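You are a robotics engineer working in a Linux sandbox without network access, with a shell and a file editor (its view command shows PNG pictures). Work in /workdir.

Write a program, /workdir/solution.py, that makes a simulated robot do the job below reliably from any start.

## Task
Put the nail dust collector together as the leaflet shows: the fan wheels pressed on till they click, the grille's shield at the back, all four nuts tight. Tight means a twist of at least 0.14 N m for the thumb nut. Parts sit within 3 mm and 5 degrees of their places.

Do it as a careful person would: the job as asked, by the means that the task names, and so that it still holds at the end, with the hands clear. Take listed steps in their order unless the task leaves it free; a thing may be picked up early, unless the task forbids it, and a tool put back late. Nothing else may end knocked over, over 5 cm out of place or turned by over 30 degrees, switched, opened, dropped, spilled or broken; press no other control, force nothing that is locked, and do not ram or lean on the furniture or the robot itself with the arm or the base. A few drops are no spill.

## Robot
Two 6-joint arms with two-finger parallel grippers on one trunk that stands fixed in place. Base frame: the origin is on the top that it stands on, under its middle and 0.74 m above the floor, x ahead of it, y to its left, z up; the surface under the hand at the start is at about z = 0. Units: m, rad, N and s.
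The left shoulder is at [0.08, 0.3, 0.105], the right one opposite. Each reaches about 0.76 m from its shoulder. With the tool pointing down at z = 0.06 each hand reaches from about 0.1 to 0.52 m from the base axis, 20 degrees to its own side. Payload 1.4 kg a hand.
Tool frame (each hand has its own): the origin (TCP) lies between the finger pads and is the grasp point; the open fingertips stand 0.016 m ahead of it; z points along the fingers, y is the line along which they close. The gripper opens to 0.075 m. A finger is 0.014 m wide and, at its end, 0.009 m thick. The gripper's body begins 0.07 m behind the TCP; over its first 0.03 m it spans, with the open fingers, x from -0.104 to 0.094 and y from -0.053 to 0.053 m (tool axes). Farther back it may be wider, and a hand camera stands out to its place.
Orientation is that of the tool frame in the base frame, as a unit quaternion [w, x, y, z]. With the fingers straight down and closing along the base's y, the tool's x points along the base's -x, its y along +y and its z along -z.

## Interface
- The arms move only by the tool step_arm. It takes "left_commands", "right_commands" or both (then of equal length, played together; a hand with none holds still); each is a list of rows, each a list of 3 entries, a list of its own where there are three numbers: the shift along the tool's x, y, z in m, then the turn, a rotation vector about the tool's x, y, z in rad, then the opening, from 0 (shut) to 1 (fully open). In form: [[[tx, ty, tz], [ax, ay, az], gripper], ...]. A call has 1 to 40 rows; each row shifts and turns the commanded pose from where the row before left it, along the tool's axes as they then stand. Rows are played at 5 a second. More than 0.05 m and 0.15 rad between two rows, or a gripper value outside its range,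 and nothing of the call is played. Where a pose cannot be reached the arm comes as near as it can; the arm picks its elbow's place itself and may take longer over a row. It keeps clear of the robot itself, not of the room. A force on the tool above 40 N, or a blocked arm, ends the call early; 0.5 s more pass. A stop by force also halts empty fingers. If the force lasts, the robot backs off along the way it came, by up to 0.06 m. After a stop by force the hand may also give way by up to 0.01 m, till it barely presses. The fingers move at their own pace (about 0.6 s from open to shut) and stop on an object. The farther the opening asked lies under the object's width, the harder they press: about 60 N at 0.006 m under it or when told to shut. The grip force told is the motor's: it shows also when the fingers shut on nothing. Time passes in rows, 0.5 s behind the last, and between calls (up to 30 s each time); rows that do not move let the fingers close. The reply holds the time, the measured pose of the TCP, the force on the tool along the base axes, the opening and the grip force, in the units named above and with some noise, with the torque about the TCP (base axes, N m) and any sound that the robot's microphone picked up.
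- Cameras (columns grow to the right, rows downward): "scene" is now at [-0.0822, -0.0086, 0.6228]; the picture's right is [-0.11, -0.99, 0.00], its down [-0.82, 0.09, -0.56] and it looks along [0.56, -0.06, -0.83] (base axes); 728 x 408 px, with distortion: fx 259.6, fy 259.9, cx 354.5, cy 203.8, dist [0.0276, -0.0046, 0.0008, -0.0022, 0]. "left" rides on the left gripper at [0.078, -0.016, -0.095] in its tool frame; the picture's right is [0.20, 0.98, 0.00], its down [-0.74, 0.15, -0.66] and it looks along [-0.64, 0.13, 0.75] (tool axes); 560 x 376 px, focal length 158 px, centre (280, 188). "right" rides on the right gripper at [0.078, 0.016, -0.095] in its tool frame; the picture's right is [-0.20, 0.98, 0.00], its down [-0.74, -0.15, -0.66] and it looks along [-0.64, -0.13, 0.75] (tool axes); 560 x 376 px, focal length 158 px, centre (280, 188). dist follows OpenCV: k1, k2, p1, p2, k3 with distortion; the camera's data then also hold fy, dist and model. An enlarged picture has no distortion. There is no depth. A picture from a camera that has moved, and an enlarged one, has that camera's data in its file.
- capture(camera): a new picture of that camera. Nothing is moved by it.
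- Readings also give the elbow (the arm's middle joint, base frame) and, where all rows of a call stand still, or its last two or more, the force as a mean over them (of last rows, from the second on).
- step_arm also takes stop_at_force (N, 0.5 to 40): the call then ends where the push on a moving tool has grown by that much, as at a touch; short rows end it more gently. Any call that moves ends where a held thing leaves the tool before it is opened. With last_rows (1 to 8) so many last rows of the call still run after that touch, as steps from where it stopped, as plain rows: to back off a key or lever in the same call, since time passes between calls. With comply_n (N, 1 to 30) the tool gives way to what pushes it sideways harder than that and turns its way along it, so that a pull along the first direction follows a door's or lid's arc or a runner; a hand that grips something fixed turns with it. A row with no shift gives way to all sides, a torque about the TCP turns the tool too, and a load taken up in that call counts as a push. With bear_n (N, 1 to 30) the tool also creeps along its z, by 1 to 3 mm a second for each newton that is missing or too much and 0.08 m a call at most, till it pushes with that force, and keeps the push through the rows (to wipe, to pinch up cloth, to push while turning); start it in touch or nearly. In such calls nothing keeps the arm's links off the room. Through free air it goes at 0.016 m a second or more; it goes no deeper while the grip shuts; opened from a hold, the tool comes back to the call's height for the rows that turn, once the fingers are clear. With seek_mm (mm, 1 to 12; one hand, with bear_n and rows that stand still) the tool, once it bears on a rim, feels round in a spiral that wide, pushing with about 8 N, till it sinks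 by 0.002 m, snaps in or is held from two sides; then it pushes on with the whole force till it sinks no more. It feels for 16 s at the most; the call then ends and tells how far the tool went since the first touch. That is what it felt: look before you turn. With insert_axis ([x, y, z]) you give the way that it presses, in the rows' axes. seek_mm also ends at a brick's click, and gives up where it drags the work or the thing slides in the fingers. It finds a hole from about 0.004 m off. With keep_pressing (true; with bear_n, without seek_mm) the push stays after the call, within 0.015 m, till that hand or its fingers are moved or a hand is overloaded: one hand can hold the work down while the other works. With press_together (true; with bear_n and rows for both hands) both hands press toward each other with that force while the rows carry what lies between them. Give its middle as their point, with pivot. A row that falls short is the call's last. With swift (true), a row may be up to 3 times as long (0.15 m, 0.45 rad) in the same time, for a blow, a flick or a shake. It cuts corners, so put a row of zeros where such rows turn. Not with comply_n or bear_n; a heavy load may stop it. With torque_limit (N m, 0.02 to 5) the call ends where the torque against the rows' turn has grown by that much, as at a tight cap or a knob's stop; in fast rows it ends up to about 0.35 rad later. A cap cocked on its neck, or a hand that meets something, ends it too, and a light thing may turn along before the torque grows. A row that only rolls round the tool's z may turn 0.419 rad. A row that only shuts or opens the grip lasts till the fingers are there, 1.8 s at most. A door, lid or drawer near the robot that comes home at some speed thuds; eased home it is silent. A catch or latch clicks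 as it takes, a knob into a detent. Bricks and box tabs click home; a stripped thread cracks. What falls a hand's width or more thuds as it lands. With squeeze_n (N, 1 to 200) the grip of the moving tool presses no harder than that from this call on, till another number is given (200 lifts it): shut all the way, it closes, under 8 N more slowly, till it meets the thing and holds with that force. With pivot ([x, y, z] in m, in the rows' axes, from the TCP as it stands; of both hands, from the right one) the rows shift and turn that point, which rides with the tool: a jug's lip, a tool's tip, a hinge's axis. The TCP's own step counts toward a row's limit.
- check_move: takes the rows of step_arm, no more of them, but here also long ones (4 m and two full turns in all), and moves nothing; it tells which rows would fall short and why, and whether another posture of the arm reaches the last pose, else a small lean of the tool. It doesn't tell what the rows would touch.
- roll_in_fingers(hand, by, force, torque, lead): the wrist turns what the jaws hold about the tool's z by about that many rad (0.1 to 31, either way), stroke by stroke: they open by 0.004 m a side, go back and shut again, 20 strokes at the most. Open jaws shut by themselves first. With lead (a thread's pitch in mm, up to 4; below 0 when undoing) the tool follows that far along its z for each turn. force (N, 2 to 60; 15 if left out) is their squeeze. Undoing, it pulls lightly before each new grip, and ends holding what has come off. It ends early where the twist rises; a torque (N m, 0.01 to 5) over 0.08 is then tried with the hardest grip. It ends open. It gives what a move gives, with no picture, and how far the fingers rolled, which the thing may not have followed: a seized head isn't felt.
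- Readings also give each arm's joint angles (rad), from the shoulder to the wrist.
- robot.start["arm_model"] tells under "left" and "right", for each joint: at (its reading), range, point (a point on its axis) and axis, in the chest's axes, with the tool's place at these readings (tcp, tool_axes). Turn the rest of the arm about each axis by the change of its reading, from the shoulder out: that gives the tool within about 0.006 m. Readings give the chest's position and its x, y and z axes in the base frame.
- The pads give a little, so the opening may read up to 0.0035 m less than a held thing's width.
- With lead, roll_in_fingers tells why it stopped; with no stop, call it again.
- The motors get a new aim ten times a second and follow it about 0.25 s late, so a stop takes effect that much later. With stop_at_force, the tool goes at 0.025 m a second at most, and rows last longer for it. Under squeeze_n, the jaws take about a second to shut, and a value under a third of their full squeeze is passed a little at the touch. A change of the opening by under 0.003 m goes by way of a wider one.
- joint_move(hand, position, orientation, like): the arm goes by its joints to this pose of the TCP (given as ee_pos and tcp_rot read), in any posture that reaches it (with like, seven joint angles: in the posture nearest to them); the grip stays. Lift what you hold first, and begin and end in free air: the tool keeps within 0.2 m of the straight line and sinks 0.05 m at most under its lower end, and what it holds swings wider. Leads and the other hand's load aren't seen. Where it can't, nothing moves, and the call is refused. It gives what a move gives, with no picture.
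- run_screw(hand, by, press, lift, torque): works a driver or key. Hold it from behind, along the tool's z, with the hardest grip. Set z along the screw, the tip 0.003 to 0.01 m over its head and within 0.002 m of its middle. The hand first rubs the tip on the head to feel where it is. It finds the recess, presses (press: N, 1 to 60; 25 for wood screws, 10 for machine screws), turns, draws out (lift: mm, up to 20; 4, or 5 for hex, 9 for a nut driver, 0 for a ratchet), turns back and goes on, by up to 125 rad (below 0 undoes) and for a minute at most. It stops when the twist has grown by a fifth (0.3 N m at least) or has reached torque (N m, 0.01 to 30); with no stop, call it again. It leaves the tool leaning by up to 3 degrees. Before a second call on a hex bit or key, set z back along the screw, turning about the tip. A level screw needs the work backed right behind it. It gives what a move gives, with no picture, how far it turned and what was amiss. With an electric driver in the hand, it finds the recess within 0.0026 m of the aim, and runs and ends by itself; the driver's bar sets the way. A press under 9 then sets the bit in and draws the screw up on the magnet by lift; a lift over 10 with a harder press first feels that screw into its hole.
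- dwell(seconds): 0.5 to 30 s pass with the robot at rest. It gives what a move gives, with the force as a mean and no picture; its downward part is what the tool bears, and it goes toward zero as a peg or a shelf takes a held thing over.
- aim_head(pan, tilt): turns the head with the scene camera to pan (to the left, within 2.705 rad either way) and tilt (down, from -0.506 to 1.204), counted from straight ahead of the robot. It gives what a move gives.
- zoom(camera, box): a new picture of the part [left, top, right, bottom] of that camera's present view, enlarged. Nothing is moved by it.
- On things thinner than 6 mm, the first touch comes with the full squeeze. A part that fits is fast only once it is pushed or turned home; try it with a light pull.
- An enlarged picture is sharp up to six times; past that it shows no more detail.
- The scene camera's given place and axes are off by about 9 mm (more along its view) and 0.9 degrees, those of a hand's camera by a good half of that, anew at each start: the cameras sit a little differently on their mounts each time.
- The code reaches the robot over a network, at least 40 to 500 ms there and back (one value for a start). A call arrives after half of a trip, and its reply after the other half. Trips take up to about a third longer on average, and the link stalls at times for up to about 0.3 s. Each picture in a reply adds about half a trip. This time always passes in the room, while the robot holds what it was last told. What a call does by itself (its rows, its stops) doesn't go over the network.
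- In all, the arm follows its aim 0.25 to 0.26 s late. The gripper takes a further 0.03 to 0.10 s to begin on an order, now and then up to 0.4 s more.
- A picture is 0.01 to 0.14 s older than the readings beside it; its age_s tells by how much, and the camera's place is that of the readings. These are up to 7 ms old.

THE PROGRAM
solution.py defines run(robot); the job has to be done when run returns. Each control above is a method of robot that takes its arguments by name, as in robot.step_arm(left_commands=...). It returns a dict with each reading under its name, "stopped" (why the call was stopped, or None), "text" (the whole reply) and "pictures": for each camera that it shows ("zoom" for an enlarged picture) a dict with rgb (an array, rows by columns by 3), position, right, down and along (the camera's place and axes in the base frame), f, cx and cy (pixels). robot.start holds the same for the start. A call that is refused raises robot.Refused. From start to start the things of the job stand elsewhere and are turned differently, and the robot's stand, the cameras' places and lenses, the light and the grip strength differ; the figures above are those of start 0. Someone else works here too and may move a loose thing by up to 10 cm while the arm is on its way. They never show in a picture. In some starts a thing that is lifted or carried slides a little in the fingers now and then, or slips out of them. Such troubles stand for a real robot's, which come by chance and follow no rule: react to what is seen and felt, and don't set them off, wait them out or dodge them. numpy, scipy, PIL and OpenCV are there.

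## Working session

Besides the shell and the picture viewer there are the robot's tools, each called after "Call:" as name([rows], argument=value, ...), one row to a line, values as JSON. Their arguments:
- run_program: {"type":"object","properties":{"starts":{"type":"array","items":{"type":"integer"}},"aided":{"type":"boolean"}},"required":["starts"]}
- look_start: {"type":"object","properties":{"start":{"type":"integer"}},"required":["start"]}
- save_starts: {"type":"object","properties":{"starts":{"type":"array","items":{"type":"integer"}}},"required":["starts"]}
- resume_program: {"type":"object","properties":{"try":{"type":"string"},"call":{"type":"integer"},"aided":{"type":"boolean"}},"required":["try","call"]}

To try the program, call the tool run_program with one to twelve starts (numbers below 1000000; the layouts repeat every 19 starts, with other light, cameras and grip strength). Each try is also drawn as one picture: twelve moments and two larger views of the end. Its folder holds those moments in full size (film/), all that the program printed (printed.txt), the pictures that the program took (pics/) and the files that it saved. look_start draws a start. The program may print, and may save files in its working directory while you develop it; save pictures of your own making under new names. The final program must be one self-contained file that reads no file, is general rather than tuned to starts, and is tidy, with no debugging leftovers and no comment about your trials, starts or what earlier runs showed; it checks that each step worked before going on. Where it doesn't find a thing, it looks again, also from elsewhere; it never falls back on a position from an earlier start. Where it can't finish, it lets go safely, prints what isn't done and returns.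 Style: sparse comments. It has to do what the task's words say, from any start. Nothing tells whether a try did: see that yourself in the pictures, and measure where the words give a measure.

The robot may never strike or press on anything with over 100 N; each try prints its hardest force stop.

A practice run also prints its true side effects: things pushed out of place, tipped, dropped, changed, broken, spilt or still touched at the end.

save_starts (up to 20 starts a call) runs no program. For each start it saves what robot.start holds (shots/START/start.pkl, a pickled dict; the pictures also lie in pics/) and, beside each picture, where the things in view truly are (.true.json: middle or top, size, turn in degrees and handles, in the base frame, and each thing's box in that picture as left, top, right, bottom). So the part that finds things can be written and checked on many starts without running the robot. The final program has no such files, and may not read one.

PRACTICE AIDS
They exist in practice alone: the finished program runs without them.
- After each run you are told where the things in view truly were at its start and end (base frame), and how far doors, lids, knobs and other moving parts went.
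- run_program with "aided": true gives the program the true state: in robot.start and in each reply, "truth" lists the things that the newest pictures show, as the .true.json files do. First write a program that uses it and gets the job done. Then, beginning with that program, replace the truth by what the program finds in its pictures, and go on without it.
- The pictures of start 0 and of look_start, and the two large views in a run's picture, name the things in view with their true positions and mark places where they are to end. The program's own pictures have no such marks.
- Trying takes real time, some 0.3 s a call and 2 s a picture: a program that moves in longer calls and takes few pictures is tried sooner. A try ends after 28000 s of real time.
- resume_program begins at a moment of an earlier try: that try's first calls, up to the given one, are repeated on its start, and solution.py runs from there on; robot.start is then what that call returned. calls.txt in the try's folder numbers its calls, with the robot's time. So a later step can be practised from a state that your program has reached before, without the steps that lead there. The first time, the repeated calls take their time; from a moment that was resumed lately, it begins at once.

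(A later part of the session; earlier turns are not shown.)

```bash
cd /workdir; cat src/s9_job.py
```

```text
# ---------------------------------------------------------------- the job

PARK = np.array([0, -.35, .85, .3, 1.57, 0])
ORDER = [(kind, i) for kind in ('motor', 'wheel', 'guard', 'filter', 'grille', 'nut', 'rest')
         for i in range(len(SEATS[kind][0]))]


class Eyes:
    """What the robot knows of the table, and the moves that it makes to find out."""

    def __init__(self, robot):
        self.robot, self.arm = robot, Arm(robot)
        self.calibration = Calibration(self.arm)
        self.case = Thing('case', np.eye(4))
        self.things, self.seated, self.ghosts, self.refused = [], {}, [], []
        self.fixed, self.table, self.eye = robot_relief(self.arm), None, None
        self.held, self.hold, self.grip, self.source = None, None, None, None
        self.ready, self.troubles, self.random = False, 0, np.random.default_rng(0)

    def others(self, *skip):
        return [t for t in self.things if t is not self.held and t not in skip]

    def loose(self, kind=None):
        return [t for t in self.others(self.case) if t.seat is None and kind in (None, t.kind)]

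    def missing(self, kind):
        return len(SEATS[kind][0]) - sum(t.kind == kind for t in self.things)

    def set_case(self, T):
        self.case.T = levelled(T)
        for thing in self.seated.values():
            thing.T = self.case.T @ thing.seat

    def body(self):
        """The case, in one piece with its grille once that is on."""
        return Thing('closed', self.case.T) if ('grille', 0) in self.seated else self.case

    def hand(self):
        points = hand_points(max(self.arm.gap, self.arm.opening))
        return points if self.held is None else np.vstack([points, move(inv(self.grip), self.held.shape.sole)])

    def travel(self, goal):
        """Goes to a posture, or as near above it as is safe for a fast move."""
        arm = self.arm
        for _ in range(2):
            path = plan_travel(arm.target, goal, self.hand(), self.others(), self.fixed, arm.allows_path)
            if path is None:
                raise Trouble('no way leads there')
            # The first joint has some play, so it always arrives from the same side.
            path[-2:, 0] = path[-1, 0] + RUN_UP[0]
            stopped = arm.follow(list(path)) or arm.play([arm.aim - BASE * RUN_UP * k for k in (.5, 1)])
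            if stopped:
                raise Trouble(f'the arm was stopped: {stopped}')
            if not arm.fell_short():
                return
        raise Trouble('the arm does not get there')

    def occluders(self, view, thing):
        within = [self.case] + [t for t in self.seated.values() if t.kind not in ('nut', 'rest')]
        near = [(t.shape, t.T) for t in self.others(*within if thing.kind == 'closed' else [thing])
                if apart(t.T, view.T) < .35 or apart(t.T, thing.T) < .2]
        if self.held is not None and thing is not self.held:
            near.append((self.held.shape, self.arm.tool @ inv(self.grip)))
        return [(shape, inv(view.T) @ T) for shape, T in near]

    def measure(self, thing, view, T=None, across=.008, depth=.0035, lean=.009, turn=.04, rounds=2):
        """A thing's pose in a hand camera picture, and how well it matches."""
        T = thing.T if T is None else T
        seen = inv(view.T) @ T
        spread = [across, across, depth, lean, lean, .001 if thing.shape.round else turn]
        span = np.clip(2 * across * view.f / max(seen[2, 3], .05), 5, 70)
        seen, quality, _ = locate(view, thing.shape, seen, spread, span, self.occluders(view, thing), rounds=rounds)
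        note('measure', thing.kind, round(quality, 2), untwist(inv(T) @ view.T @ seen) / MMDEG, pic=(view, thing.shape, seen))
        return view.T @ seen, quality

    def hide(self, view, things):
        for thing in things:
            for points in hulls(thing.shape, thing.T):
                X = move(inv(view.T), points)
                if X[:, 2].min() > .01:
                    view.cover(X)

    def overview(self):
        """The scene camera's whole picture, and a sharper one of the table put together from enlargements."""
        robot = self.robot
        if self.eye is None:
            self.arm.follow([PARK])
            robot.aim_head(pan=-.45, tilt=.95)
        else:
            self.travel(PARK)
        whole = robot.capture(camera='scene')['pictures']['scene']
        size = np.tile(whole['rgb'].shape[1::-1], 2)
        boxes = [np.array([x - .34, y - .19, x + .34, y + .19]) * whole['f'] + [whole['cx'], whole['cy']] * 2
                 for y in (-.36, 0, .36) for x in (-.32, .32)]
        view = mosaic([robot.zoom(camera='scene', box=np.clip(b, 0, size).tolist())['pictures']['zoom'] for b in boxes])
        view.T = view.T if self.eye is None else self.eye
        cover_robot(view, self.arm.q)
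        return View(whole), view

    def survey(self, anchored=False):
        """Finds all loose parts with the scene camera; anchored, it trusts the case to be where it is known."""
        first, known, lenience = self.eye is None, self.loose(), .1 * max(self.troubles - 1, 0)
        whole, view = self.overview()
        self.things = [self.case, *self.seated.values()]
        T, quality = (None, 0) if first else self.measure(self.body(), view, depth=.005, lean=.01)
        if quality < GOOD and any(t.doubtful and t.astray for t in known):
            T, anchored = self.case.T, False
        elif quality < GOOD:
            anchored = False
            slack = 6 if first or self.case.doubtful else 1
            found = find(view, self.body().kind, TABLE_MIDDLE, .45, slack=slack, lenience=lenience)
            if not found:
                self.things += known
                raise Trouble('the case is not in sight')
            T = found[0][1]
        if first or anchored:
            view.T = self.eye = (self.case.T if anchored else levelled(T)) @ inv(T) @ view.T
        if not anchored:
            self.set_case(T)
        if first:
            views, correction = [View(self.robot.start['pictures']['scene']), whole], inv(whole.T) @ view.T
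            for other in views:
                other.T = other.T @ correction
            self.leaflet_seen = inv(view.T) @ find_leaflet(views, self.case.T[:2, 3])
        self.leaflet = Thing('leaflet', levelled(view.T @ self.leaflet_seen))
        self.fixed = np.maximum(Relief([self.leaflet], None, .006).map, robot_relief(self.arm))
        self.hide(view, [self.leaflet, *self.things, *self.ghosts * (self.troubles % 2 == 0)])
        for kind in ('grille', 'rest', 'filter', 'guard', 'wheel', 'motor', 'nut'):
            if self.missing(kind) > 0:
                found = find(view, kind, TABLE_MIDDLE, TABLE_RADIUS, self.missing(kind), lenience=lenience)
                self.things += [Thing(kind, levelled(T)) for _, T in found]
                self.hide(view, self.loose(kind))
                note('survey', kind, [(round(m, 2), *(T[:2, 3] / MM).round().tolist()) for m, T in found])
        for thing in self.loose():
            fell = any(t.doubtful and t.kind == thing.kind for t in known)
            thing.doubtful = fell and all(t.doubtful or apart(t.T, thing.T) > .012 for t in known)
        # A part that is hidden now is looked for first where it was last seen.
        for thing in sorted(known, key=lambda t: t.doubtful):
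            clear = all(apart(thing.T, t.T) > t.shape.half.min() + .01 for t in self.things
                        if t is not self.case or not t.doubtful)
            if self.missing(thing.kind) > 0 and (clear or thing.doubtful):
                self.things.append(thing)
        if first or anchored and not self.seated:
            self.table = find_table(view, self.things)

    def calibrate(self, count):
        """Looks at the case from several sides to learn the arm's errors and the case's place."""
        arm, calibration, case = self.arm, self.calibration, self.case
        calibration.new_stand(case.T)
        relief, hand, random = Relief(self.others(), self.fixed, .03), hand_points(OPEN), np.random.default_rng(0)
        target, facing, postures = move(case.T, [0, .01, .04]), rot([0, 0, bearing_of(case.T)]), []
        samples = random.uniform([-.7, -1.1, -1.7, -.35, -.55, .18], [.7, 0, 1.7, .35, -.35, .27], (4000, 6))
        for side, lean, roll, u, v, far in samples:
            R = facing @ rot([side, lean, 0]) @ DOWN @ rot([0, 0, roll])
            ray = CAMERA[:3, :3] @ unit([u, v, 1])
            q = ik(pose(target - R @ (ray * far + CAMERA[:3, 3]), R), -.06) if R[2] @ ray < -.65 else None
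            if q is not None and len(postures) < 60 and relief.clearance(arm_points(q, hand)[0]) > .04:
                postures.append(q)
        failures = 0
        while count:
            if failures > 3 or not postures:
                raise Trouble('the case cannot be measured')
            q = postures.pop(int(np.argmax([calibration.gain(q) - .15 * np.abs(q - arm.q).sum() for q in postures])))
            self.travel(q + RUN_UP)
            arm.follow([q], .01)
            view = arm.look()
            found = calibration.add(view, self.occluders(view, case))
            note('calibrate', calibration.x[:6] / DEG, calibration.x[6:9] / MM, STAND / MM)
            count, failures = count - found, failures + (not found)
        self.set_case(calibration.stands[-1])

    def look_at(self, target, distance, unlike=None):
        def cost(lookout):
            shift = np.inf if unlike is None else np.linalg.norm((fk(lookout[1]) @ CAMERA - unlike)[:3, 3])
            return lookout[0] + .1 * np.abs(lookout[1] - self.arm.q).sum() + 30 * max(.11 - shift, 0)
        found = lookouts(target, Relief(self.others(), self.fixed, .015), distance, self.troubles)
        if not found:
            raise Trouble('no posture gives a view')
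        self.travel(min(found, key=cost)[1])

    def examine(self, thing):
        """Looks from two sides at a part that may have fallen; returns whether it is there."""
        kind, sights = thing.kind, []
        for _ in range(2):
            self.look_at(thing.middle, .15 + thing.shape.half.max(), sights[0][0].T if sights else None)
            view = self.arm.look(thing.corners(), .04)
            self.hide(view, [t for t in self.others(thing) if t.kind == kind])
            sights.append((view, self.occluders(view, thing)))
        near = pose(thing.middle - thing.shape.top / 2 * UP)
        seats = [self.case.T @ pose(np.array(seat) * MM) for seat in SEATS[kind][0]]
        T, quality = find_fallen(sights, kind, near, Relief(self.others(thing)), [thing.T, *seats])
        for view, _ in sights: note('examine', kind, round(quality, 2), near[:3, 3] / MM, T[:3, 3] / MM, round(lean_of(T) / DEG), pic=(view, FALLEN[kind], inv(view.T) @ T))
        if quality < .45:
            return False
        thing.doubtful = lean_of(T) > (20 if kind in TUMBLERS else 8) * DEG or T[2, 3] > .01
        thing.shape, thing.T = (FALLEN[kind], T) if thing.doubtful else (SHAPES[kind], levelled(T))
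        return True

    def confirm(self, thing):
        """Measures a loose part from here; where it has been moved, it is looked for round about."""
        close = self.arm.look(thing.corners(), .02)
        # A case that has slipped may rest on another part.
        spread = dict(depth=.008, lean=.05) if thing is self.case and thing.doubtful else {}
        T, quality = self.measure(thing, close, **spread)
        if thing.astray:
            thing.T = T if quality > .3 else thing.T
            return thing.T
        if thing.kind == 'grille' and quality < .75:
            # From afar, its shield may seem to be on the other side.
            T, quality = max((T, quality), self.measure(thing, close, thing.T @ flat(0, 0, np.pi)), key=lambda m: m[1])
        if quality < GOOD:
            view = self.arm.look()
            self.hide(view, self.others(thing))
            found = find(view, thing.kind, thing.T[:2, 3], .13)
            note('refind', thing.kind, [(round(m, 2), *(T[:2, 3] / MM).round().tolist()) for m, T in found], pic=(view, thing.shape, inv(view.T) @ (found[0][1] if found else thing.T)))
            if not found and thing is not self.case:
                self.things.remove(thing)
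                self.ghosts.append(thing)
            if not found:
                raise Trouble(f'the {thing.kind} is not where it was')
            T = found[0][1]
        thing.T = levelled(T @ pose(.05 * UP) if thing is self.case else T)
        return T

    def hiding_places(self):
        """First where the scene camera cannot see, then everywhere else."""
        middle = self.case.T[:2, 3]
        rest = [polar(r, b) for r, b in ((.2, 1.6), (.36, 1.2), (.3, .5), (.3, -.4), (.5, 0), (.6, -.35))]
        return [polar(.12, -.3), middle + unit(middle - self.eye[:2, 3]) * .15, *rest, middle]

    def search(self, kind, places):
        """Looks round with the hand camera for a part that stands, then for one that has fallen."""
        suspects, ground = [], Relief(self.others())
        for place in places:
            try:
                self.look_at(np.r_[place, .01], .26)
            except Trouble:
                continue
            view = self.arm.look()
            cover_robot(view, self.arm.q)
            self.hide(view, [self.leaflet, *[t for t in self.others() if t.kind == kind]])
            suspects += [(score, resting(SHAPES[kind], T, view.T[:3, 3], ground))
                         for score, T in spot_fallen(view, kind, place, .17, 2, .03)]
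            self.hide(view, self.others())
            found = find(view, kind, place, .17, count=self.missing(kind))
            note('search', kind, place / MM, [(round(m, 2), *(T[:2, 3] / MM).round().tolist()) for m, T in found], [(round(m, 2), *(T[:3, 3] / MM).round().tolist()) for m, T in suspects[-2:]], pic=(view, SHAPES[kind], inv(view.T) @ (found[0][1] if found else flat(*place))))
            self.things += [Thing(kind, levelled(T)) for _, T in found]
            if found:
                return True
        suspects = [T for _, T in sorted(suspects, key=lambda s: -s[0]) if inside(self.table, [T[:2, 3]])]
        for _ in range(3):
            if suspects:
                thing = Thing(kind, suspects[0])
                suspects = [T for T in suspects if apart(T, thing.T) > .035]
                with suppress(Trouble):
                    if self.examine(thing):
                        self.things.append(thing)
                        return True
        return False


class Hands(Eyes):
    """Picking up, putting down and dragging."""

    def room(self, thing, gap, margins=(.004, .008, .012)):
        return Room(self.others(thing), self.fixed, min(width_of(thing.kind) + gap, OPEN), margins)

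    def holds(self, thing, place=None):
        """The holds that suit both the part where it lies and the place, the best first."""
        kind, room = thing.kind, self.room(thing, thing.leeway)
        if thing.astray:
            holds = fallen_holds(thing, self.room(thing, thing.leeway, (.002, .005, .008)))
        elif place is None:
            holds = ranked_holds(kind, thing.T, room)
        else:
            holds = ranked_holds(kind, thing.T, room, [-18] if kind == 'motor' else [-16, -8, 0, 8])
            room = self.seat_room(thing)
            holds = [(cost + best_turn(kind, place, G, room)[0], G) for cost, G in holds[:24]]
        holds = [(cost, G) for cost, G in holds
                 if cost < np.inf and all(np.abs(thing.T @ G - T).max() > .05 for T in self.refused)]
        # After a setback, another hold gets its chance.
        holds.sort(key=lambda o: o[0] + self.troubles * self.random.random())
        if not near_robot(thing.T):
            return holds
        holds = self.allowed(thing, holds)
        if not holds and place is None and thing.shape.round and not thing.astray:
            return self.allowed(thing, ranked_holds(kind, thing.T, room, range(-40, 41, 4), (-16, -8, 8, 16)))
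        return holds

    def allowed(self, thing, holds):
        """Close to the robot, the controller has the last word."""
        return list(islice((o for o in holds[:60] if self.arm.allows(ik(thing.T @ o[1]), width_of(thing.kind) + .022)), 4))

    def pick(self, thing, G):
        """Returns False if the part was not where the hold was planned for."""
        arm, kind, planned = self.arm, thing.kind, thing.T
        arm.opening = min(width_of(kind) + thing.leeway, OPEN)
        self.travel(above(ik(planned @ G), .045))
        T = self.confirm(thing)
        self.source = thing.T
        if thing is self.case:
            T = raised(thing.T, np.clip((T @ G - thing.T @ G)[2, 3], -.007, .04 if thing.doubtful else .007))
        elif not thing.astray:
            if thing.shape.round:
                T = on_level(T, (arm.tool @ arm.mount)[:3, 3], levelled(planned, T[2, 3] / 2 - MM if kind == 'nut' else T[2, 3]))
            T = levelled(T, np.clip(T[2, 3], -.007, .007))
        if apart(T, planned) > .008 or angle_between(T, planned) > .12:
            return False
        return self.take(thing, T, G)

    def take(self, thing, T, G):
        arm, kind = self.arm, thing.kind
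        q = ik(T @ G, .02)
        if q is None:
            return False
        # The fingertips find their place above the part; the shoulder lowers them, helped only where it would stray.
        depth = .025 if lean_of(T) > .3 else (HOLDS[kind][2] - HOLDS[kind][1][1] + 7) * MM
        hover = q - dip(q, depth)
        stray = (inv(fk(q)) @ fk(hover))[1, 3]
        hover = shifted(hover, fk(q)[:3, 1] * (np.clip(stray, -.006, .006) - stray))
        descent = q - hover + 2 * FRICTION * np.sign(RUN_UP) * ((q - hover) * np.sign(RUN_UP) > .004)
        arm.follow([hover + RUN_UP], .015)
        miss = arm.settle(hover, tolerance=1.2 * MM)
        if miss > .005:
            self.refused.append(T @ G)
            return False
        thing.doubtful = True
        arm.play(np.linspace(arm.aim, arm.aim + descent, 2 + int(depth / .005))[1:])
        note('at grasp', kind, round(miss / MM, 1), untwist(inv(fk(q)) @ arm.tool) / MMDEG, arm.lag / DEG)
        if np.linalg.norm((arm.tool - fk(q))[:3, 3]) > .0085:
            raise Trouble(f'the fingers do not get round the {kind}')
        arm.grip(0)
        offset = untwist(inv(T @ G) @ arm.tool) * [1, 0, 1, 0, 1, 0]
        note('grip', round(arm.gap / MM, 1), arm.reply['right_grip_force'], offset / MMDEG)
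        self.held, self.hold, self.grip = thing, G, G @ twist(offset)
        if not self.holding() or arm.gap > width_of(kind) + .004:
            self.held = None
            raise Trouble(f'the fingers missed the {kind}')
        return True

    def holding(self):
        return self.held is not None and self.arm.gap > max(width_of(self.held.kind) - .005, .0008)

    def check_held(self):
        if not self.holding():
            raise Slipped(f'the {self.held.kind} slipped out')

    def release(self, extra=.016, height=.035):
        thing, arm = self.held, self.arm
        thing.doubtful = thing.astray
        thing.T = levelled(arm.tool @ inv(self.grip)) if thing.seat is None else self.case.T @ thing.seat
        arm.play([(arm.aim + arm.reading) / 2, arm.reading - arm.lag])
        arm.grip(min(width_of(thing.kind) + extra, OPEN))
        self.held = None
        pinched = abs(self.grip[2, 1]) > .9
        arm.shift(unit(arm.tool[:3, 2] * [-1, -1, -.45]) * .05 if pinched else UP * height)

    def height(self, place):
        return move(inv(place), (self.arm.tool @ inv(self.grip))[:3, 3])[2]

    def put(self, T):
        arm = self.arm
        q = ik(T @ self.grip, .03)
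        if q is None:
            raise Trouble(f'the {self.held.kind} cannot be set down there')
        arm.shift(UP * .03)
        self.check_held()
        self.travel(above(q, .025))
        self.check_held()
        arm.follow([above(q, .012), q, above(q, -.006)], .008)
        note('put', untwist(inv(T) @ arm.tool @ inv(self.grip)) / MMDEG)
        if self.height(T) > .016:
            raise Trouble(f'the {self.held.kind} does not come down')
        self.release()

    def stow(self, thing, keep_off=(), *coming):
        """Takes a part to a clear place within easy reach."""
        def set_down(G):
            return righted(thing.kind, G) if thing.astray else G
        for _ in range(4):
            if not thing.astray:
                self.bring_near(thing)
            places = free_places(thing, self.others(thing), self.fixed, self.table, keep_off)
            room = Room([*self.others(thing), *coming], self.fixed, min(width_of(thing.kind) + .022, OPEN))
            options = []
            for cost, G in self.holds(thing)[:6]:
                for extra, place in places[:150:3]:
                    turns = turns_of(thing.kind, 45) if thing.shape.round else [np.eye(4)]
                    options += [(cost + extra + room.cost(tool) + 30 * max(.21 - reach_of(tool), 0), G, T)
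                                for T in place @ turns for tool in [T @ set_down(G)]]
                    if min(o[0] for o in options) < cost + extra:
                        break
            for cost, G, place in sorted(options, key=lambda o: o[0])[:30]:
                if cost < np.inf and self.arm.allows(ik(place @ set_down(G)), width_of(thing.kind) + .016):
                    break
            else:
                raise Trouble(f'there is no room for the {thing.kind}')
            note('stow', thing.kind, round(cost, 1), thing.T[:2, 3] / MM, place[:2, 3] / MM)
            if self.pick(thing, G):
                self.source, self.grip = place if thing.astray else thing.T, set_down(self.grip)
                return self.put(place)
        raise Trouble(f'the {thing.kind} does not stay in place')

    def turn_over(self, thing):
        """Pinches an overturned plate by its raised rim and lays it down the right way up."""
        arm, gap = self.arm, thing.shape.prisms[0][-1] + .016
        room = Room(self.others(thing), self.fixed, gap, (.002, .006, .012))
        places = free_places(thing, self.others(thing), self.fixed, self.table)
        options = [(cost + extra + room.cost(T @ pinch), G, pinch, T) for cost, G, pinch in pinches(thing, room)[:8]
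                   for extra, place in places[::3] for T in [propped(thing.shape, place, pinch)]]
        cost, G, pinch, place = min(options, key=lambda o: o[0], default=[np.inf] * 4)
        if cost == np.inf:
            raise Trouble(f'the {thing.kind} cannot be turned over')
        note('turn over', round(cost, 1), (thing.T @ G)[:3, 2:].T * 1000, place[:3, 3] / MM)
        arm.opening = gap
        self.travel(above(ik(thing.T @ G @ pose(-.03 * UP)), .025))
        T = self.confirm(thing)
        path = np.array([ik(T @ G @ pose(depth * UP), .1) for depth in np.linspace(-.03, 0, 9)])
        arm.settle(path[0], tolerance=1.5 * MM)
        arm.glide(path)
        note('at grasp', thing.kind, untwist(inv(T @ G) @ arm.tool) / MMDEG)
        arm.grip(0, 10)
        self.held, self.hold, self.grip, self.source = thing, pinch, pinch, place
        arm.shift(UP * .025, .005)
        arm.grip(0)
        note('pinched', arm.gap / MM)
        self.put(place)

    def retrieve(self):
        """Finds the parts that may have fallen, and stands them on the table again."""
        for _ in range(8):
            thing = next((t for t in self.loose() if t.doubtful), None)
            if thing is None:
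                return
            if not self.examine(thing):
                self.things.remove(thing)
                self.search(thing.kind, [thing.middle[:2]])
            elif thing.astray:
                (self.turn_over if thing.kind in PLATES and thing.T[2, 2] < 0 else self.stow)(thing)
        raise Trouble('a fallen part cannot be stood up')

    def bring_near(self, thing):
        """Drags a part that cannot be gripped well where it lies, after clearing its way if need be."""
        for _ in range(7):
            holds = self.holds(thing)
            now = holds[0][0] if holds else np.inf
            if now < 4.5 or holds and thing.shape.round:
                return
            cost, step = plan_drag(thing, self.others(thing), self.fixed, self.table)
            options = [(cost, None, step)]
            if cost > 5:
                for other in self.loose():
                    if other is not thing and reach_of(other.T) < reach_of(thing.T) and apart(other.T, thing.T) < .4:
                        cost, step = plan_drag(thing, self.others(thing, other), self.fixed, self.table)
                        holds = self.holds(other)
                        options.append((cost + 2 + (min(holds[0][0], 4) if holds else 4) / 2, other, step))
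            cost, other, step = min(options, key=lambda o: o[0])
            note('bring', thing.kind, round(now, 1), [(round(c, 1), o and o.kind) for c, o, _ in options], step)
            if now < cost + 1:
                return
            if step is None:
                break
            if other is None:
                self.drag(thing, step)
            else:
                lane = np.vstack([footprint(thing.shape, T, .02) for T in (thing.T, pose(step) @ thing.T)])
                self.stow(other, [cv2.convexHull(lane)[:, 0]])
        raise Trouble(f'the {thing.kind} is out of reach')

    def drag(self, thing, step):
        arm, planned = self.arm, thing.T
        room = Room(self.others(thing), self.fixed, 0)
        for step in (step, step / 2, step / 4):
            T = plan_press(thing, step, room)
            if T is not None and (not near_robot(thing.T) or arm.allows(ik(T), 0)):
                break
        else:
            raise Trouble(f'the {thing.kind} is out of reach')
        arm.opening = 0
        self.travel(above(ik(T), .035))
        seen = self.confirm(thing)
        q = ik(levelled(seen, seen[2, 3]) @ inv(planned) @ T, .03)
        if q is None or apart(seen, planned) > .012:
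            return
        arm.follow([above(q, .012), q], .008)
        if apart(arm.tool, fk(q)) > .018:
            raise Trouble('the arm does not get there')
        arm.play([arm.aim + lead(q, -7 * UP) * k for k in (.3, .6, 1, 1)])
        start = arm.tool[:3, 3]
        note('pressed', (start - fk(q)[:3, 3]) / MM)
        path, count = [], int(np.linalg.norm(step) / .01) + 1
        for _ in range(count):
            q = shifted(q, step / count)
            path.append(q + lead(q, 3 * unit(step) - 7 * UP))
        arm.follow(path, .008)
        moved = (arm.tool[:3, 3] - start) * [1, 1, 0]
        note('dragged', step / MM, moved / MM)
        arm.play([(arm.aim + arm.reading) / 2, arm.reading])
        arm.shift(UP * .05, .015)
        thing.T = pose(moved) @ thing.T
        self.confirm(thing)

    def hemmed_in(self, place):
        """The small parts that could hardly be gripped with the case at a place."""
        def ease(thing, *more):
            room = Room([*self.others(thing, self.case), *more], self.fixed, width_of(thing.kind) + .022)
            return min([cost for cost, _ in ranked_holds(thing.kind, thing.T, room)], default=np.inf)
        return [t for t in self.loose() if t.shape.round and apart(t.T, place) < .26
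                and ease(t, Thing('case', place)) > max(5, ease(t) + .5)]

    def move_case(self):
        """Sets the case where the hand can come straight down on every stud."""
        case = self.case
        for _ in range(12):
            if not case.doubtful and max(reach_of(case.T @ pose([x * MM, y * MM, 0])) for x, y in STUDS) < .38:
                return
            holds = self.holds(case)
            pinned = [t for t in self.loose() if case.doubtful and overlap(footprint(case.shape, case.T), footprint(t.shape, t.T))]
            for _, place, clash in case_places(case, self.loose(), pinned, self.fixed, self.table):
                room = Room(self.others(case, *clash), self.fixed, .03)
                options = [(cost + room.cost(place @ G), G) for cost, G in holds]
                cost, G = min(options, key=lambda o: o[0], default=(np.inf, None))
                if cost < np.inf:
                    break
            else:
                raise Trouble('there is no room for the case')
            clash = clash or [t for t in self.hemmed_in(place) if t not in pinned]
            note('case place', round(reach_of(place), 2), round(bearing_of(place) / DEG), round(yaw_of(place) / DEG), [t.kind for t in clash], round(cost, 1))
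            if clash:
                for thing in sorted(clash, key=lambda t: -t.shape.half[0]):
                    self.stow(thing, [footprint(case.shape, place, .035)], Thing('case', place))
                self.survey()
            elif self.pick(case, G):
                self.carry_case(place)
                self.calibrate(3)
                self.survey(anchored=True)
        raise Trouble('the case could not be brought near')

    def carry_case(self, place):
        arm, weight = self.arm, 9 * UP
        start, goal = arm.q, ik(place @ self.grip, .03)
        path = plan_travel(above(start, .02), above(goal, .02), self.hand(), self.others(), self.fixed, arm.allows_path, .022)
        if path is None:
            self.release()
            raise Trouble('no way leads there')
        arm.play([arm.aim + lead(start, weight) * k for k in (.3, .6, 1)])
        arm.follow([q + lead(q, weight) for q in (start, *path)], .012)
        note('carried', untwist(inv(place) @ arm.tool @ inv(self.grip)) / MMDEG, arm.gap / MM)
        self.check_held()
        arm.follow([q + lead(q, weight * k) for q, k in ((above(goal, .02), 1), (above(goal, -.003), 1), (goal, 0))], .006)
        self.release()
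        self.set_case(self.case.T)
```

```bash
cd /workdir; cat src/t1_fit.py
```

```text
THREAD, PITCH, TIGHT = 5 * MM, .8 * MM, .2
TRIALS = [(0, 0), (0, 0), (1.5, 0), (0, 1.5), (-1.5, 0), (0, -1.5), (2, 2), (-2, -2), (2, -2), (-2, 2)]


class Job(Hands):
    def fetch(self, kind, seat):
        for _ in range(8):
            self.retrieve()
            if not self.loose(kind):
                self.survey()
            if not self.loose(kind):
                if not self.search(kind, self.hiding_places()):
                    raise Trouble(f'no {kind} is in sight')
                continue
            thing = min(self.loose(kind), key=lambda t: abs(reach_of(t.T) - .25))
            self.bring_near(thing)
            holds = self.holds(thing, self.case.T @ seat)
            note('fetch', kind, thing.T[:2, 3] / MM, [round(c, 1) for c, _ in holds[:3]])
            if not holds:
                self.stow(thing)
                continue
            G = holds[0][1]
            if kind in ('grille', 'rest'):
                self.preview(best_turn(kind, self.case.T @ seat, G, self.seat_room(thing))[1] @ G)
            if self.pick(thing, G):
                return thing
        raise Trouble(f'the {kind} could not be picked up')

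    def sight_held(self, loosely):
        """Measures how the part sits in the fingers, in which it may have slid."""
        arm, thing = self.arm, self.held
        self.check_held()
        small = thing.kind == 'nut'
        view = arm.look(thing.corners(arm.tool @ inv(self.grip)), .015 if small else .008)
        camera, others = inv(arm.mount), self.occluders(view, thing)
        expected = camera @ inv(self.grip)
        best = 0, expected
        for slack, tilt in [(.4, 0), (1, 0), (5, 0), (3, 15), (3, -15)][loosely:3 if small else 5]:
            spread = np.array([1.5 * MM, .6 * MM, 1.5 * MM, .7 * DEG, 2 * DEG, .5 * DEG]) * [slack, 1, slack, 1, slack, 1]
            spread = np.sqrt(adjoint(self.grip) ** 2 @ spread ** 2)
            if thing.shape.round:
                spread[5] = .001
            swing = pose(.011 * UP, rot([0, tilt * DEG, 0])) @ pose(-.011 * UP)
            seen, quality, _ = locate(view, thing.shape, camera @ swing @ inv(self.grip), spread,
                                      2 * slack * MM * view.f / .125, others)
            note('held', slack, round(quality, 2), untwist(inv(self.grip) @ inv(seen) @ camera) / MMDEG, pic=(view, thing.shape, seen))
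            if quality > best[0] + .03:
                best = quality, seen
            if best[0] > .35 and small or best[0] > GOOD and angle_between(expected, best[1]) < 3 * DEG:
                break
        quality, seen = best
        steady = not loosely and np.linalg.norm((seen - expected)[:3, 3]) < .002
        if quality < (.25 if steady else .35):
            self.put_back()
        self.grip = inv(on_level(seen, np.zeros(3), expected) if small else seen) @ camera
        return view

    def put_back(self):
        thing = self.held
        self.put(self.source)
        thing.doubtful = True
        raise Trouble(f'the {thing.kind} did not go in')

    def sight_case(self, across=.003):
        view = self.arm.look(self.case.corners(), .005)
        held = self.held and self.held.kind
        for across in (across, .012):
            T, quality = self.measure(self.body(), view, across=across, turn=across * 4)
            if quality > GOOD and held != 'grille':
                self.set_case(T)
                return self.seen @ levelled(inv(self.seen) @ T) if held == 'rest' else T
            if quality > GOOD and apart(T, self.seen) < .009:
                return self.seen
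        raise Trouble('the case is not where it was')

    def preview(self, tool):
        """A large part will hide its seat, so the empty hand measures it from the same posture beforehand."""
        q = above(ik(tool), .02)
        self.travel(q)
        self.arm.settle(q, tolerance=2 * MM)
        self.sight_case()
        self.seen = self.sight_case(.0015)

    def posture(self, place, height):
        q = ik(place @ pose(height * UP) @ self.grip, .03)
        if q is None:
            self.put_back()
        return q

    def hover(self, place, rim):
        """Hangs the held part just over a place; returns the shoulder's turn that lowers it to the rim."""
        arm = self.arm
        q = self.posture(place, rim)
        lift = dip(q, .005)
        heights = np.arange(self.height(place) - rim, .015, -.01)
        if len(heights):
            arm.follow([above(q, h) - arm.lag + RUN_UP / 2 for h in heights], .012)
        miss = arm.settle(q - lift, move(inv(self.grip), self.held.shape.sole[::7]), .5 * MM, 6)
        note('settled', round(miss / MM, 2))
        return lift

    def align(self, seat, rim, bias):
        """Hovers and measures until the part hangs true; returns the seat's place and the turn down to the rim."""
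        sole = self.held.shape.sole
        place = self.sight_case() @ seat
        for attempt in range(5):
            lift = self.hover(place @ bias, rim)
            self.sight_held(False)
            place = self.sight_case(.0015) @ seat
            off = move(inv(place @ bias) @ fk(self.arm.q + lift) @ inv(self.grip), sole) - sole
            if self.held.shape.round:
                off = off.mean(0, keepdims=True)
            note('hover', untwist(inv(place) @ fk(self.arm.q + lift) @ inv(self.grip)) / MMDEG)
            if np.abs(off[:, :2]).max() < (.6 + .2 * attempt) * MM:
                break
        return place, lift

    def lower(self, place, lift, bottom, stir=True):
        """Lowers the held part as far as it goes; returns its height over the place at the first halt and at the end."""
        arm = self.arm
        wanted = self.height(place) - .012
        arm.play([arm.aim + lift * k for k in (.4, .8, 1.2, 1.6, 2, 2.4)])
        note('dipped', untwist(inv(place) @ arm.tool @ inv(self.grip)) / MMDEG, arm.reply['right_wrist_force'], arm.heard)
        touch = self.height(place)
        if stir and touch > max(wanted + .004, bottom + .002):
            self.stir()
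            note('stirred', untwist(inv(place) @ arm.tool @ inv(self.grip)) / MMDEG, arm.reply['right_wrist_force'])
        while self.height(place) - wanted < .004 and wanted > bottom - .002:
            wanted = max(wanted - .005, bottom - .003)
            arm.follow([self.posture(place, wanted) - arm.lag], .003)
            note('lowered', untwist(inv(place) @ arm.tool @ inv(self.grip)) / MMDEG, arm.reply['right_wrist_force'], arm.heard)
        return touch, self.height(place)

    def stir(self):
        """Presses lightly and circles, so that a part which has caught an edge slides in."""
        arm = self.arm
        start, q = arm.aim, arm.q
        circle = [lead(q, [3 * np.cos(a), 3 * np.sin(a), -3]) * min(a / 2, 1) for a in np.arange(1, 19) * np.pi / 4]
        arm.play([start + step for step in circle] + [start] * 2)

    def slot_in(self, seat, rim, slack):
        grip, home = self.grip, (rim + slack) / 2
        # The rest's pegs are short, so a touch beside them shows how deep it has to go.
        for x, y in [(0, 0), (6, 0), *TRIALS[1:8]] if self.held.kind == 'rest' else TRIALS[:6]:
            bias = flat(x * MM, y * MM)
            place, lift = self.align(seat, rim, bias)
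            if angle_between(grip, self.grip) > 7 * DEG:
                return False
            _, height = self.lower(place @ bias, lift, slack, stir=x < 6)
            if x == 6:
                home = height - 4 * MM
            elif height < home:
                return True
            self.arm.follow([self.arm.q, above(self.arm.q, .012)], .008)

    def slip_on(self, seat, rim, slack):
        """A nut slips some way onto its stud before the thread begins."""
        arm, place = self.arm, self.sight_case() @ seat
        view = self.sight_held(False)
        stud, contrast = find_stud(view, place)
        note('stud', round(contrast, 2), (inv(place) @ stud)[:2, 3] / MM, pic=(view, Shape((0, 0, 4.6, 11)), inv(view.T) @ stud))
        place = stud if contrast > .12 else place
        for x, y in TRIALS:
            bias = flat(x * MM, y * MM)
            touch, height = self.lower(place @ bias, self.hover(place @ bias, rim), slack)
            nut = arm.tool @ inv(self.grip)
            if height < max(slack + 2 * MM, touch - 4 * MM) and apart(nut, place) < .004:
                self.held.stud = place @ bias
                return True
            # It rests on the stud's tip, which tells its depth in the picture.
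            nut = on_level(nut, (arm.tool @ arm.mount)[:3, 3], raised(nut, np.clip(rim - touch, -.004, .004)))
            self.grip = inv(nut) @ arm.tool
            arm.follow([arm.q, above(arm.q, .01)], .008)
            self.check_held()

    def turn_seat(self, seat):
        """The seat, turned as suits the hand best."""
        kind, room = self.held.kind, self.seat_room(self.held)
        cost, place = best_turn(kind, self.case.T @ seat, self.grip, room, 3)
        if cost == np.inf and angle_between(self.hold, self.grip) < 4 * DEG:
            cost, place = best_turn(kind, self.case.T @ seat, self.hold, room, 3)
        note('turn', round(cost, 1))
        if cost == np.inf:
            self.put_back()
        return inv(self.case.T) @ place

    def insert(self, seat, index):
        arm, thing, kind = self.arm, self.held, self.held.kind
        rim, slack = np.array(SEATS[kind][1:]) * MM
        clear = max(.088 - seat[2, 3], rim + (.022 if kind == 'nut' else .015))
        arm.shift(UP * .03)
        self.sight_held(True)
        for _ in range(3):
            grip, seat = self.grip, self.turn_seat(seat)
            q = above(self.posture(self.case.T @ seat, 0), clear)
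            self.travel(q)
            arm.settle(q, tolerance=2 * MM)
            if kind != 'nut':
                self.sight_held(True)
            if angle_between(grip, self.grip) < 3 * DEG:
                break
        arm.heard = ''
        try:
            if not (self.slip_on if kind == 'nut' else self.slot_in)(seat, rim, slack):
                self.put_back()
        except Slipped:
            # From just above its place it may well have fallen in.
            if apart(arm.tool @ inv(self.grip), self.case.T @ seat) > .015:
                raise
        thing.seat = seat
        self.seated[kind, index] = thing
        self.release(.014 if kind == 'nut' else .006, clear)
        thing.fast = 'snap' in arm.heard if kind == 'wheel' else kind != 'nut'
        if kind != 'nut':
            self.inspect(thing)

    def inspect(self, thing):
        """A part that does not lie flat in its place is taken out again."""
        kind, askew = thing.kind, []
        for _ in range(2):
            case = self.seen if kind == 'grille' else self.sight_case()
            T, quality = self.measure(thing, self.arm.look(thing.corners(), .008), case @ thing.seat, .002, .004, .04, .02)
            off = inv(case @ thing.seat) @ T
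            note('seated', kind, round(quality, 2), untwist(off) / MMDEG)
            if quality > GOOD and off[2, 3] < (7.5 if kind == 'rest' else 4.6) * MM and lean_of(off) < 4.5 * DEG:
                return
            askew.append(off[2, 3])
            self.arm.shift(UP * .015)
        self.take_out(thing, np.mean(askew))

    def unseat(self, thing):
        self.seated = {step: t for step, t in self.seated.items() if t is not thing}
        thing.seat, thing.fast, thing.doubtful = None, False, True

    def take_out(self, thing, height):
        thing.T = raised(self.case.T @ thing.seat, np.clip(height, 0, .012))
        self.unseat(thing)
        self.arm.opening = width_of(thing.kind) + .012
        self.travel(above(ik(thing.T @ self.grip, .1), .06))
        if not self.take(thing, thing.T, self.grip):
            raise Trouble(f'the {thing.kind} lies askew in the case')
        self.arm.shift(UP * .025, .005)
        self.put_back()

    def press(self, wheel):
        """Presses on the hub with the shut fingertips; returns whether it clicked."""
        arm = self.arm
        G = pose((wheel.shape.top + TIP) * UP, DOWN)
        q = ik(best_turn('wheel', wheel.T, G, self.room(wheel, -width_of('wheel')), 5)[1] @ G)
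        arm.opening, arm.heard = 0, ''
        self.travel(above(q, .035))
        lift = dip(q, .007)
        arm.follow([q - lift + RUN_UP], .015)
        arm.settle(q - lift, [[0, 0, TIP]], MM)
        hover = arm.aim
        arm.play([hover + lift * k for k in (.4, .8, 1.2)])
        for force in (4, 10, 16, 22):
            stopped = arm.play([hover + lift * 1.2 + lead(q, -force * UP)] * 2)
            note('click', force, arm.heard)
            if stopped or 'snap' in arm.heard:
                break
        arm.follow([q - lift, above(q, .045)], .01)
        return 'snap' in arm.heard

    def click(self, wheel):
        for _ in range(2):
            if self.press(wheel):
                return
            self.sight_case()
        self.take_out(wheel, .004)

    def seat_room(self, thing):
        if thing.kind == 'rest':
            return Room([], self.fixed, OPEN)
        return self.room(thing, .006, np.arange(4) * .002 + .004 * (thing.kind != 'motor'))

    def free_turns(self, nut):
        """The longest run of holds that take the upright hand clockwise round a nut."""
        room, runs = self.room(nut, .018), [[]]
        for angle in np.arange(0, -4 * np.pi, -.125):
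            G = hold('nut', angle, 0) @ pose(-.002 * UP)
            q = ik(nut.T @ G)
            if q is None or abs(q[5]) > 1.8 or room.cost(nut.T @ G) == np.inf:
                runs.append([])
            else:
                runs[-1].append(G)
        return max(runs, key=len)

    def wring(self):
        """The last, slow turn with the hardest grip; a second stop confirms the first."""
        arm = self.arm
        for _ in range(2):
            T = arm.tool
            centre = pose(move(T, [0, 0, .01]))
            path = [ik(centre @ flat(0, 0, -angle) @ inv(centre) @ T, .1) for angle in np.arange(1, 40) * .018]
            stopped = arm.play([q - arm.error(q) for q in path if q is not None], torque_limit=TIGHT)
            note('wring', stopped and stopped[:20], untwist(inv(T) @ arm.tool) / MMDEG)
            if 'torque' not in (stopped or ''):
                return False
        return True

    def tighten(self, nut):
        """Runs a nut down its stud stroke by stroke, and wrings it tight."""
        arm, holds = self.arm, self.free_turns(nut)
        if len(holds) < 8:
            raise Trouble('there is no room to turn the nut')
        arm.opening, snug, misses = .038, False, 0
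        start = ik(raised(nut.T, THREAD) @ holds[0], .1)
        self.travel(above(start, .03))
        arm.settle(above(start, .02), tolerance=2 * MM)
        base = self.sight_case(.002) @ nut.seat
        if nut.stud is not None and apart(nut.stud, base) < .005:
            base[:2, 3] = nut.stud[:2, 3]
        nut.stud = None
        for count in range(int(75 / (.125 * len(holds))) + 8):
            left = max(THREAD - PITCH * nut.turned / 2 / np.pi, 0)
            place = levelled(base, base[2, 3] + left - MM)
            path = np.array([ik(place @ G, .1) for G in holds])
            arm.settle(path[0], tolerance=(2 if count else 1.5) * MM)
            arm.play([arm.reading])
            arm.grip(0, 200 if snug else 25)
            missed = abs(arm.gap - width_of('nut')) > .004
            if missed:
                misses += 1
            elif not snug:
                options = dict(torque_limit=.1) if left < MM else {}
                snug = 'torque' in (arm.glide(path + [lead(q, -2 * UP * (nut.turned < 6)) for q in path], **options) or '')
            elif self.wring():
                note('tight', round(nut.turned, 1))
                arm.grip(.038)
                arm.shift(UP * .04)
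                return
            else:
                snug = False
            reached = int(np.argmin(np.abs(path[:, 5] - arm.q[5])))
            nut.turned += .125 * reached
            astray = apart(place @ holds[reached], arm.tool) > .0035
            note('stroke', round(nut.turned, 1), snug, round(arm.gap / MM, 1), untwist(inv(place @ holds[reached]) @ arm.tool) / MMDEG)
            arm.grip(.038)
            if misses > 2:
                arm.shift(UP * .02)
                base = self.sight_case() @ nut.seat
                if find_stud(arm.look(nut.corners(base), .015), base)[1] > .12:
                    self.unseat(nut)
                raise Trouble('the fingers miss the nut')
            back = path[reached::-2] + RUN_UP * np.linspace(0, .5, reached // 2 + 1)[:, None]
            arm.play([q - arm.error(q) for q in back], swift=True)
            if count % 5 == 4:
                arm.resync()
            if missed or astray:
                arm.settle(path[0], tolerance=2 * MM)
                base = self.sight_case(.002) @ nut.seat
        raise Trouble('the nut does not get tight')

    def step(self, kind, index):
        if (kind, index) not in self.seated:
            seat = pose(np.array(SEATS[kind][0][index]) * MM)
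            self.fetch(kind, seat)
            self.insert(seat, index)
        thing = self.seated[kind, index]
        if not thing.fast:
            (self.click if kind == 'wheel' else self.tighten)(thing)
            thing.fast = True

    def prepare(self):
        self.survey()
        if not self.case.doubtful:
            self.calibrate(3 if self.calibration.sights else 5)
            self.survey(anchored=True)
        self.retrieve()
        self.move_case()
        self.ready = True

    def let_go(self):
        """Sets down what the hand holds and lifts it clear."""
        arm = self.arm
        with suppress(Trouble):
            if self.holding():
                self.put(self.source)
        if self.holding():
            arm.shift(-UP * .25, stop_at_force=8)
            self.release()
        elif self.held is not None:
            # What has slipped out lies on whatever is under the hand.
            T = arm.tool @ inv(self.grip)
            self.held.T = levelled(T, min(Relief(self.others()).at(move(T, self.held.shape.sole)).max(), .068))
        self.held = None
        arm.grip(min(arm.gap + .006, OPEN))
        arm.shift(UP * .04)
        arm.resync()

    def todo(self):
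        return [step for step in ORDER if step not in self.seated or not self.seated[step].fast]

    def work(self):
        while self.todo() and self.troubles < 6:
            try:
                if self.troubles:
                    self.let_go()
                if not self.ready:
                    self.prepare()
                else:
                    if self.troubles:
                        self.survey()
                    self.step(*self.todo()[0])
                self.troubles, self.ghosts, self.refused = 0, [], []
                checkpoint(self)
            except Exception as trouble:
                print(f'Trying again: {trouble}')
                note('TROUBLE', _tb.format_exc() if not isinstance(trouble, Trouble) else trouble)
                self.troubles += 1
        try:
            self.let_go()
            self.travel(PARK)
        except Exception as trouble:
            print(f'The arm is not parked: {trouble}')
        print('Not done: ' + ', '.join(f'{kind} {index + 1}' for kind, index in self.todo()) if self.todo() else 'Done.')


def run(robot):
    Job(robot).work()
```

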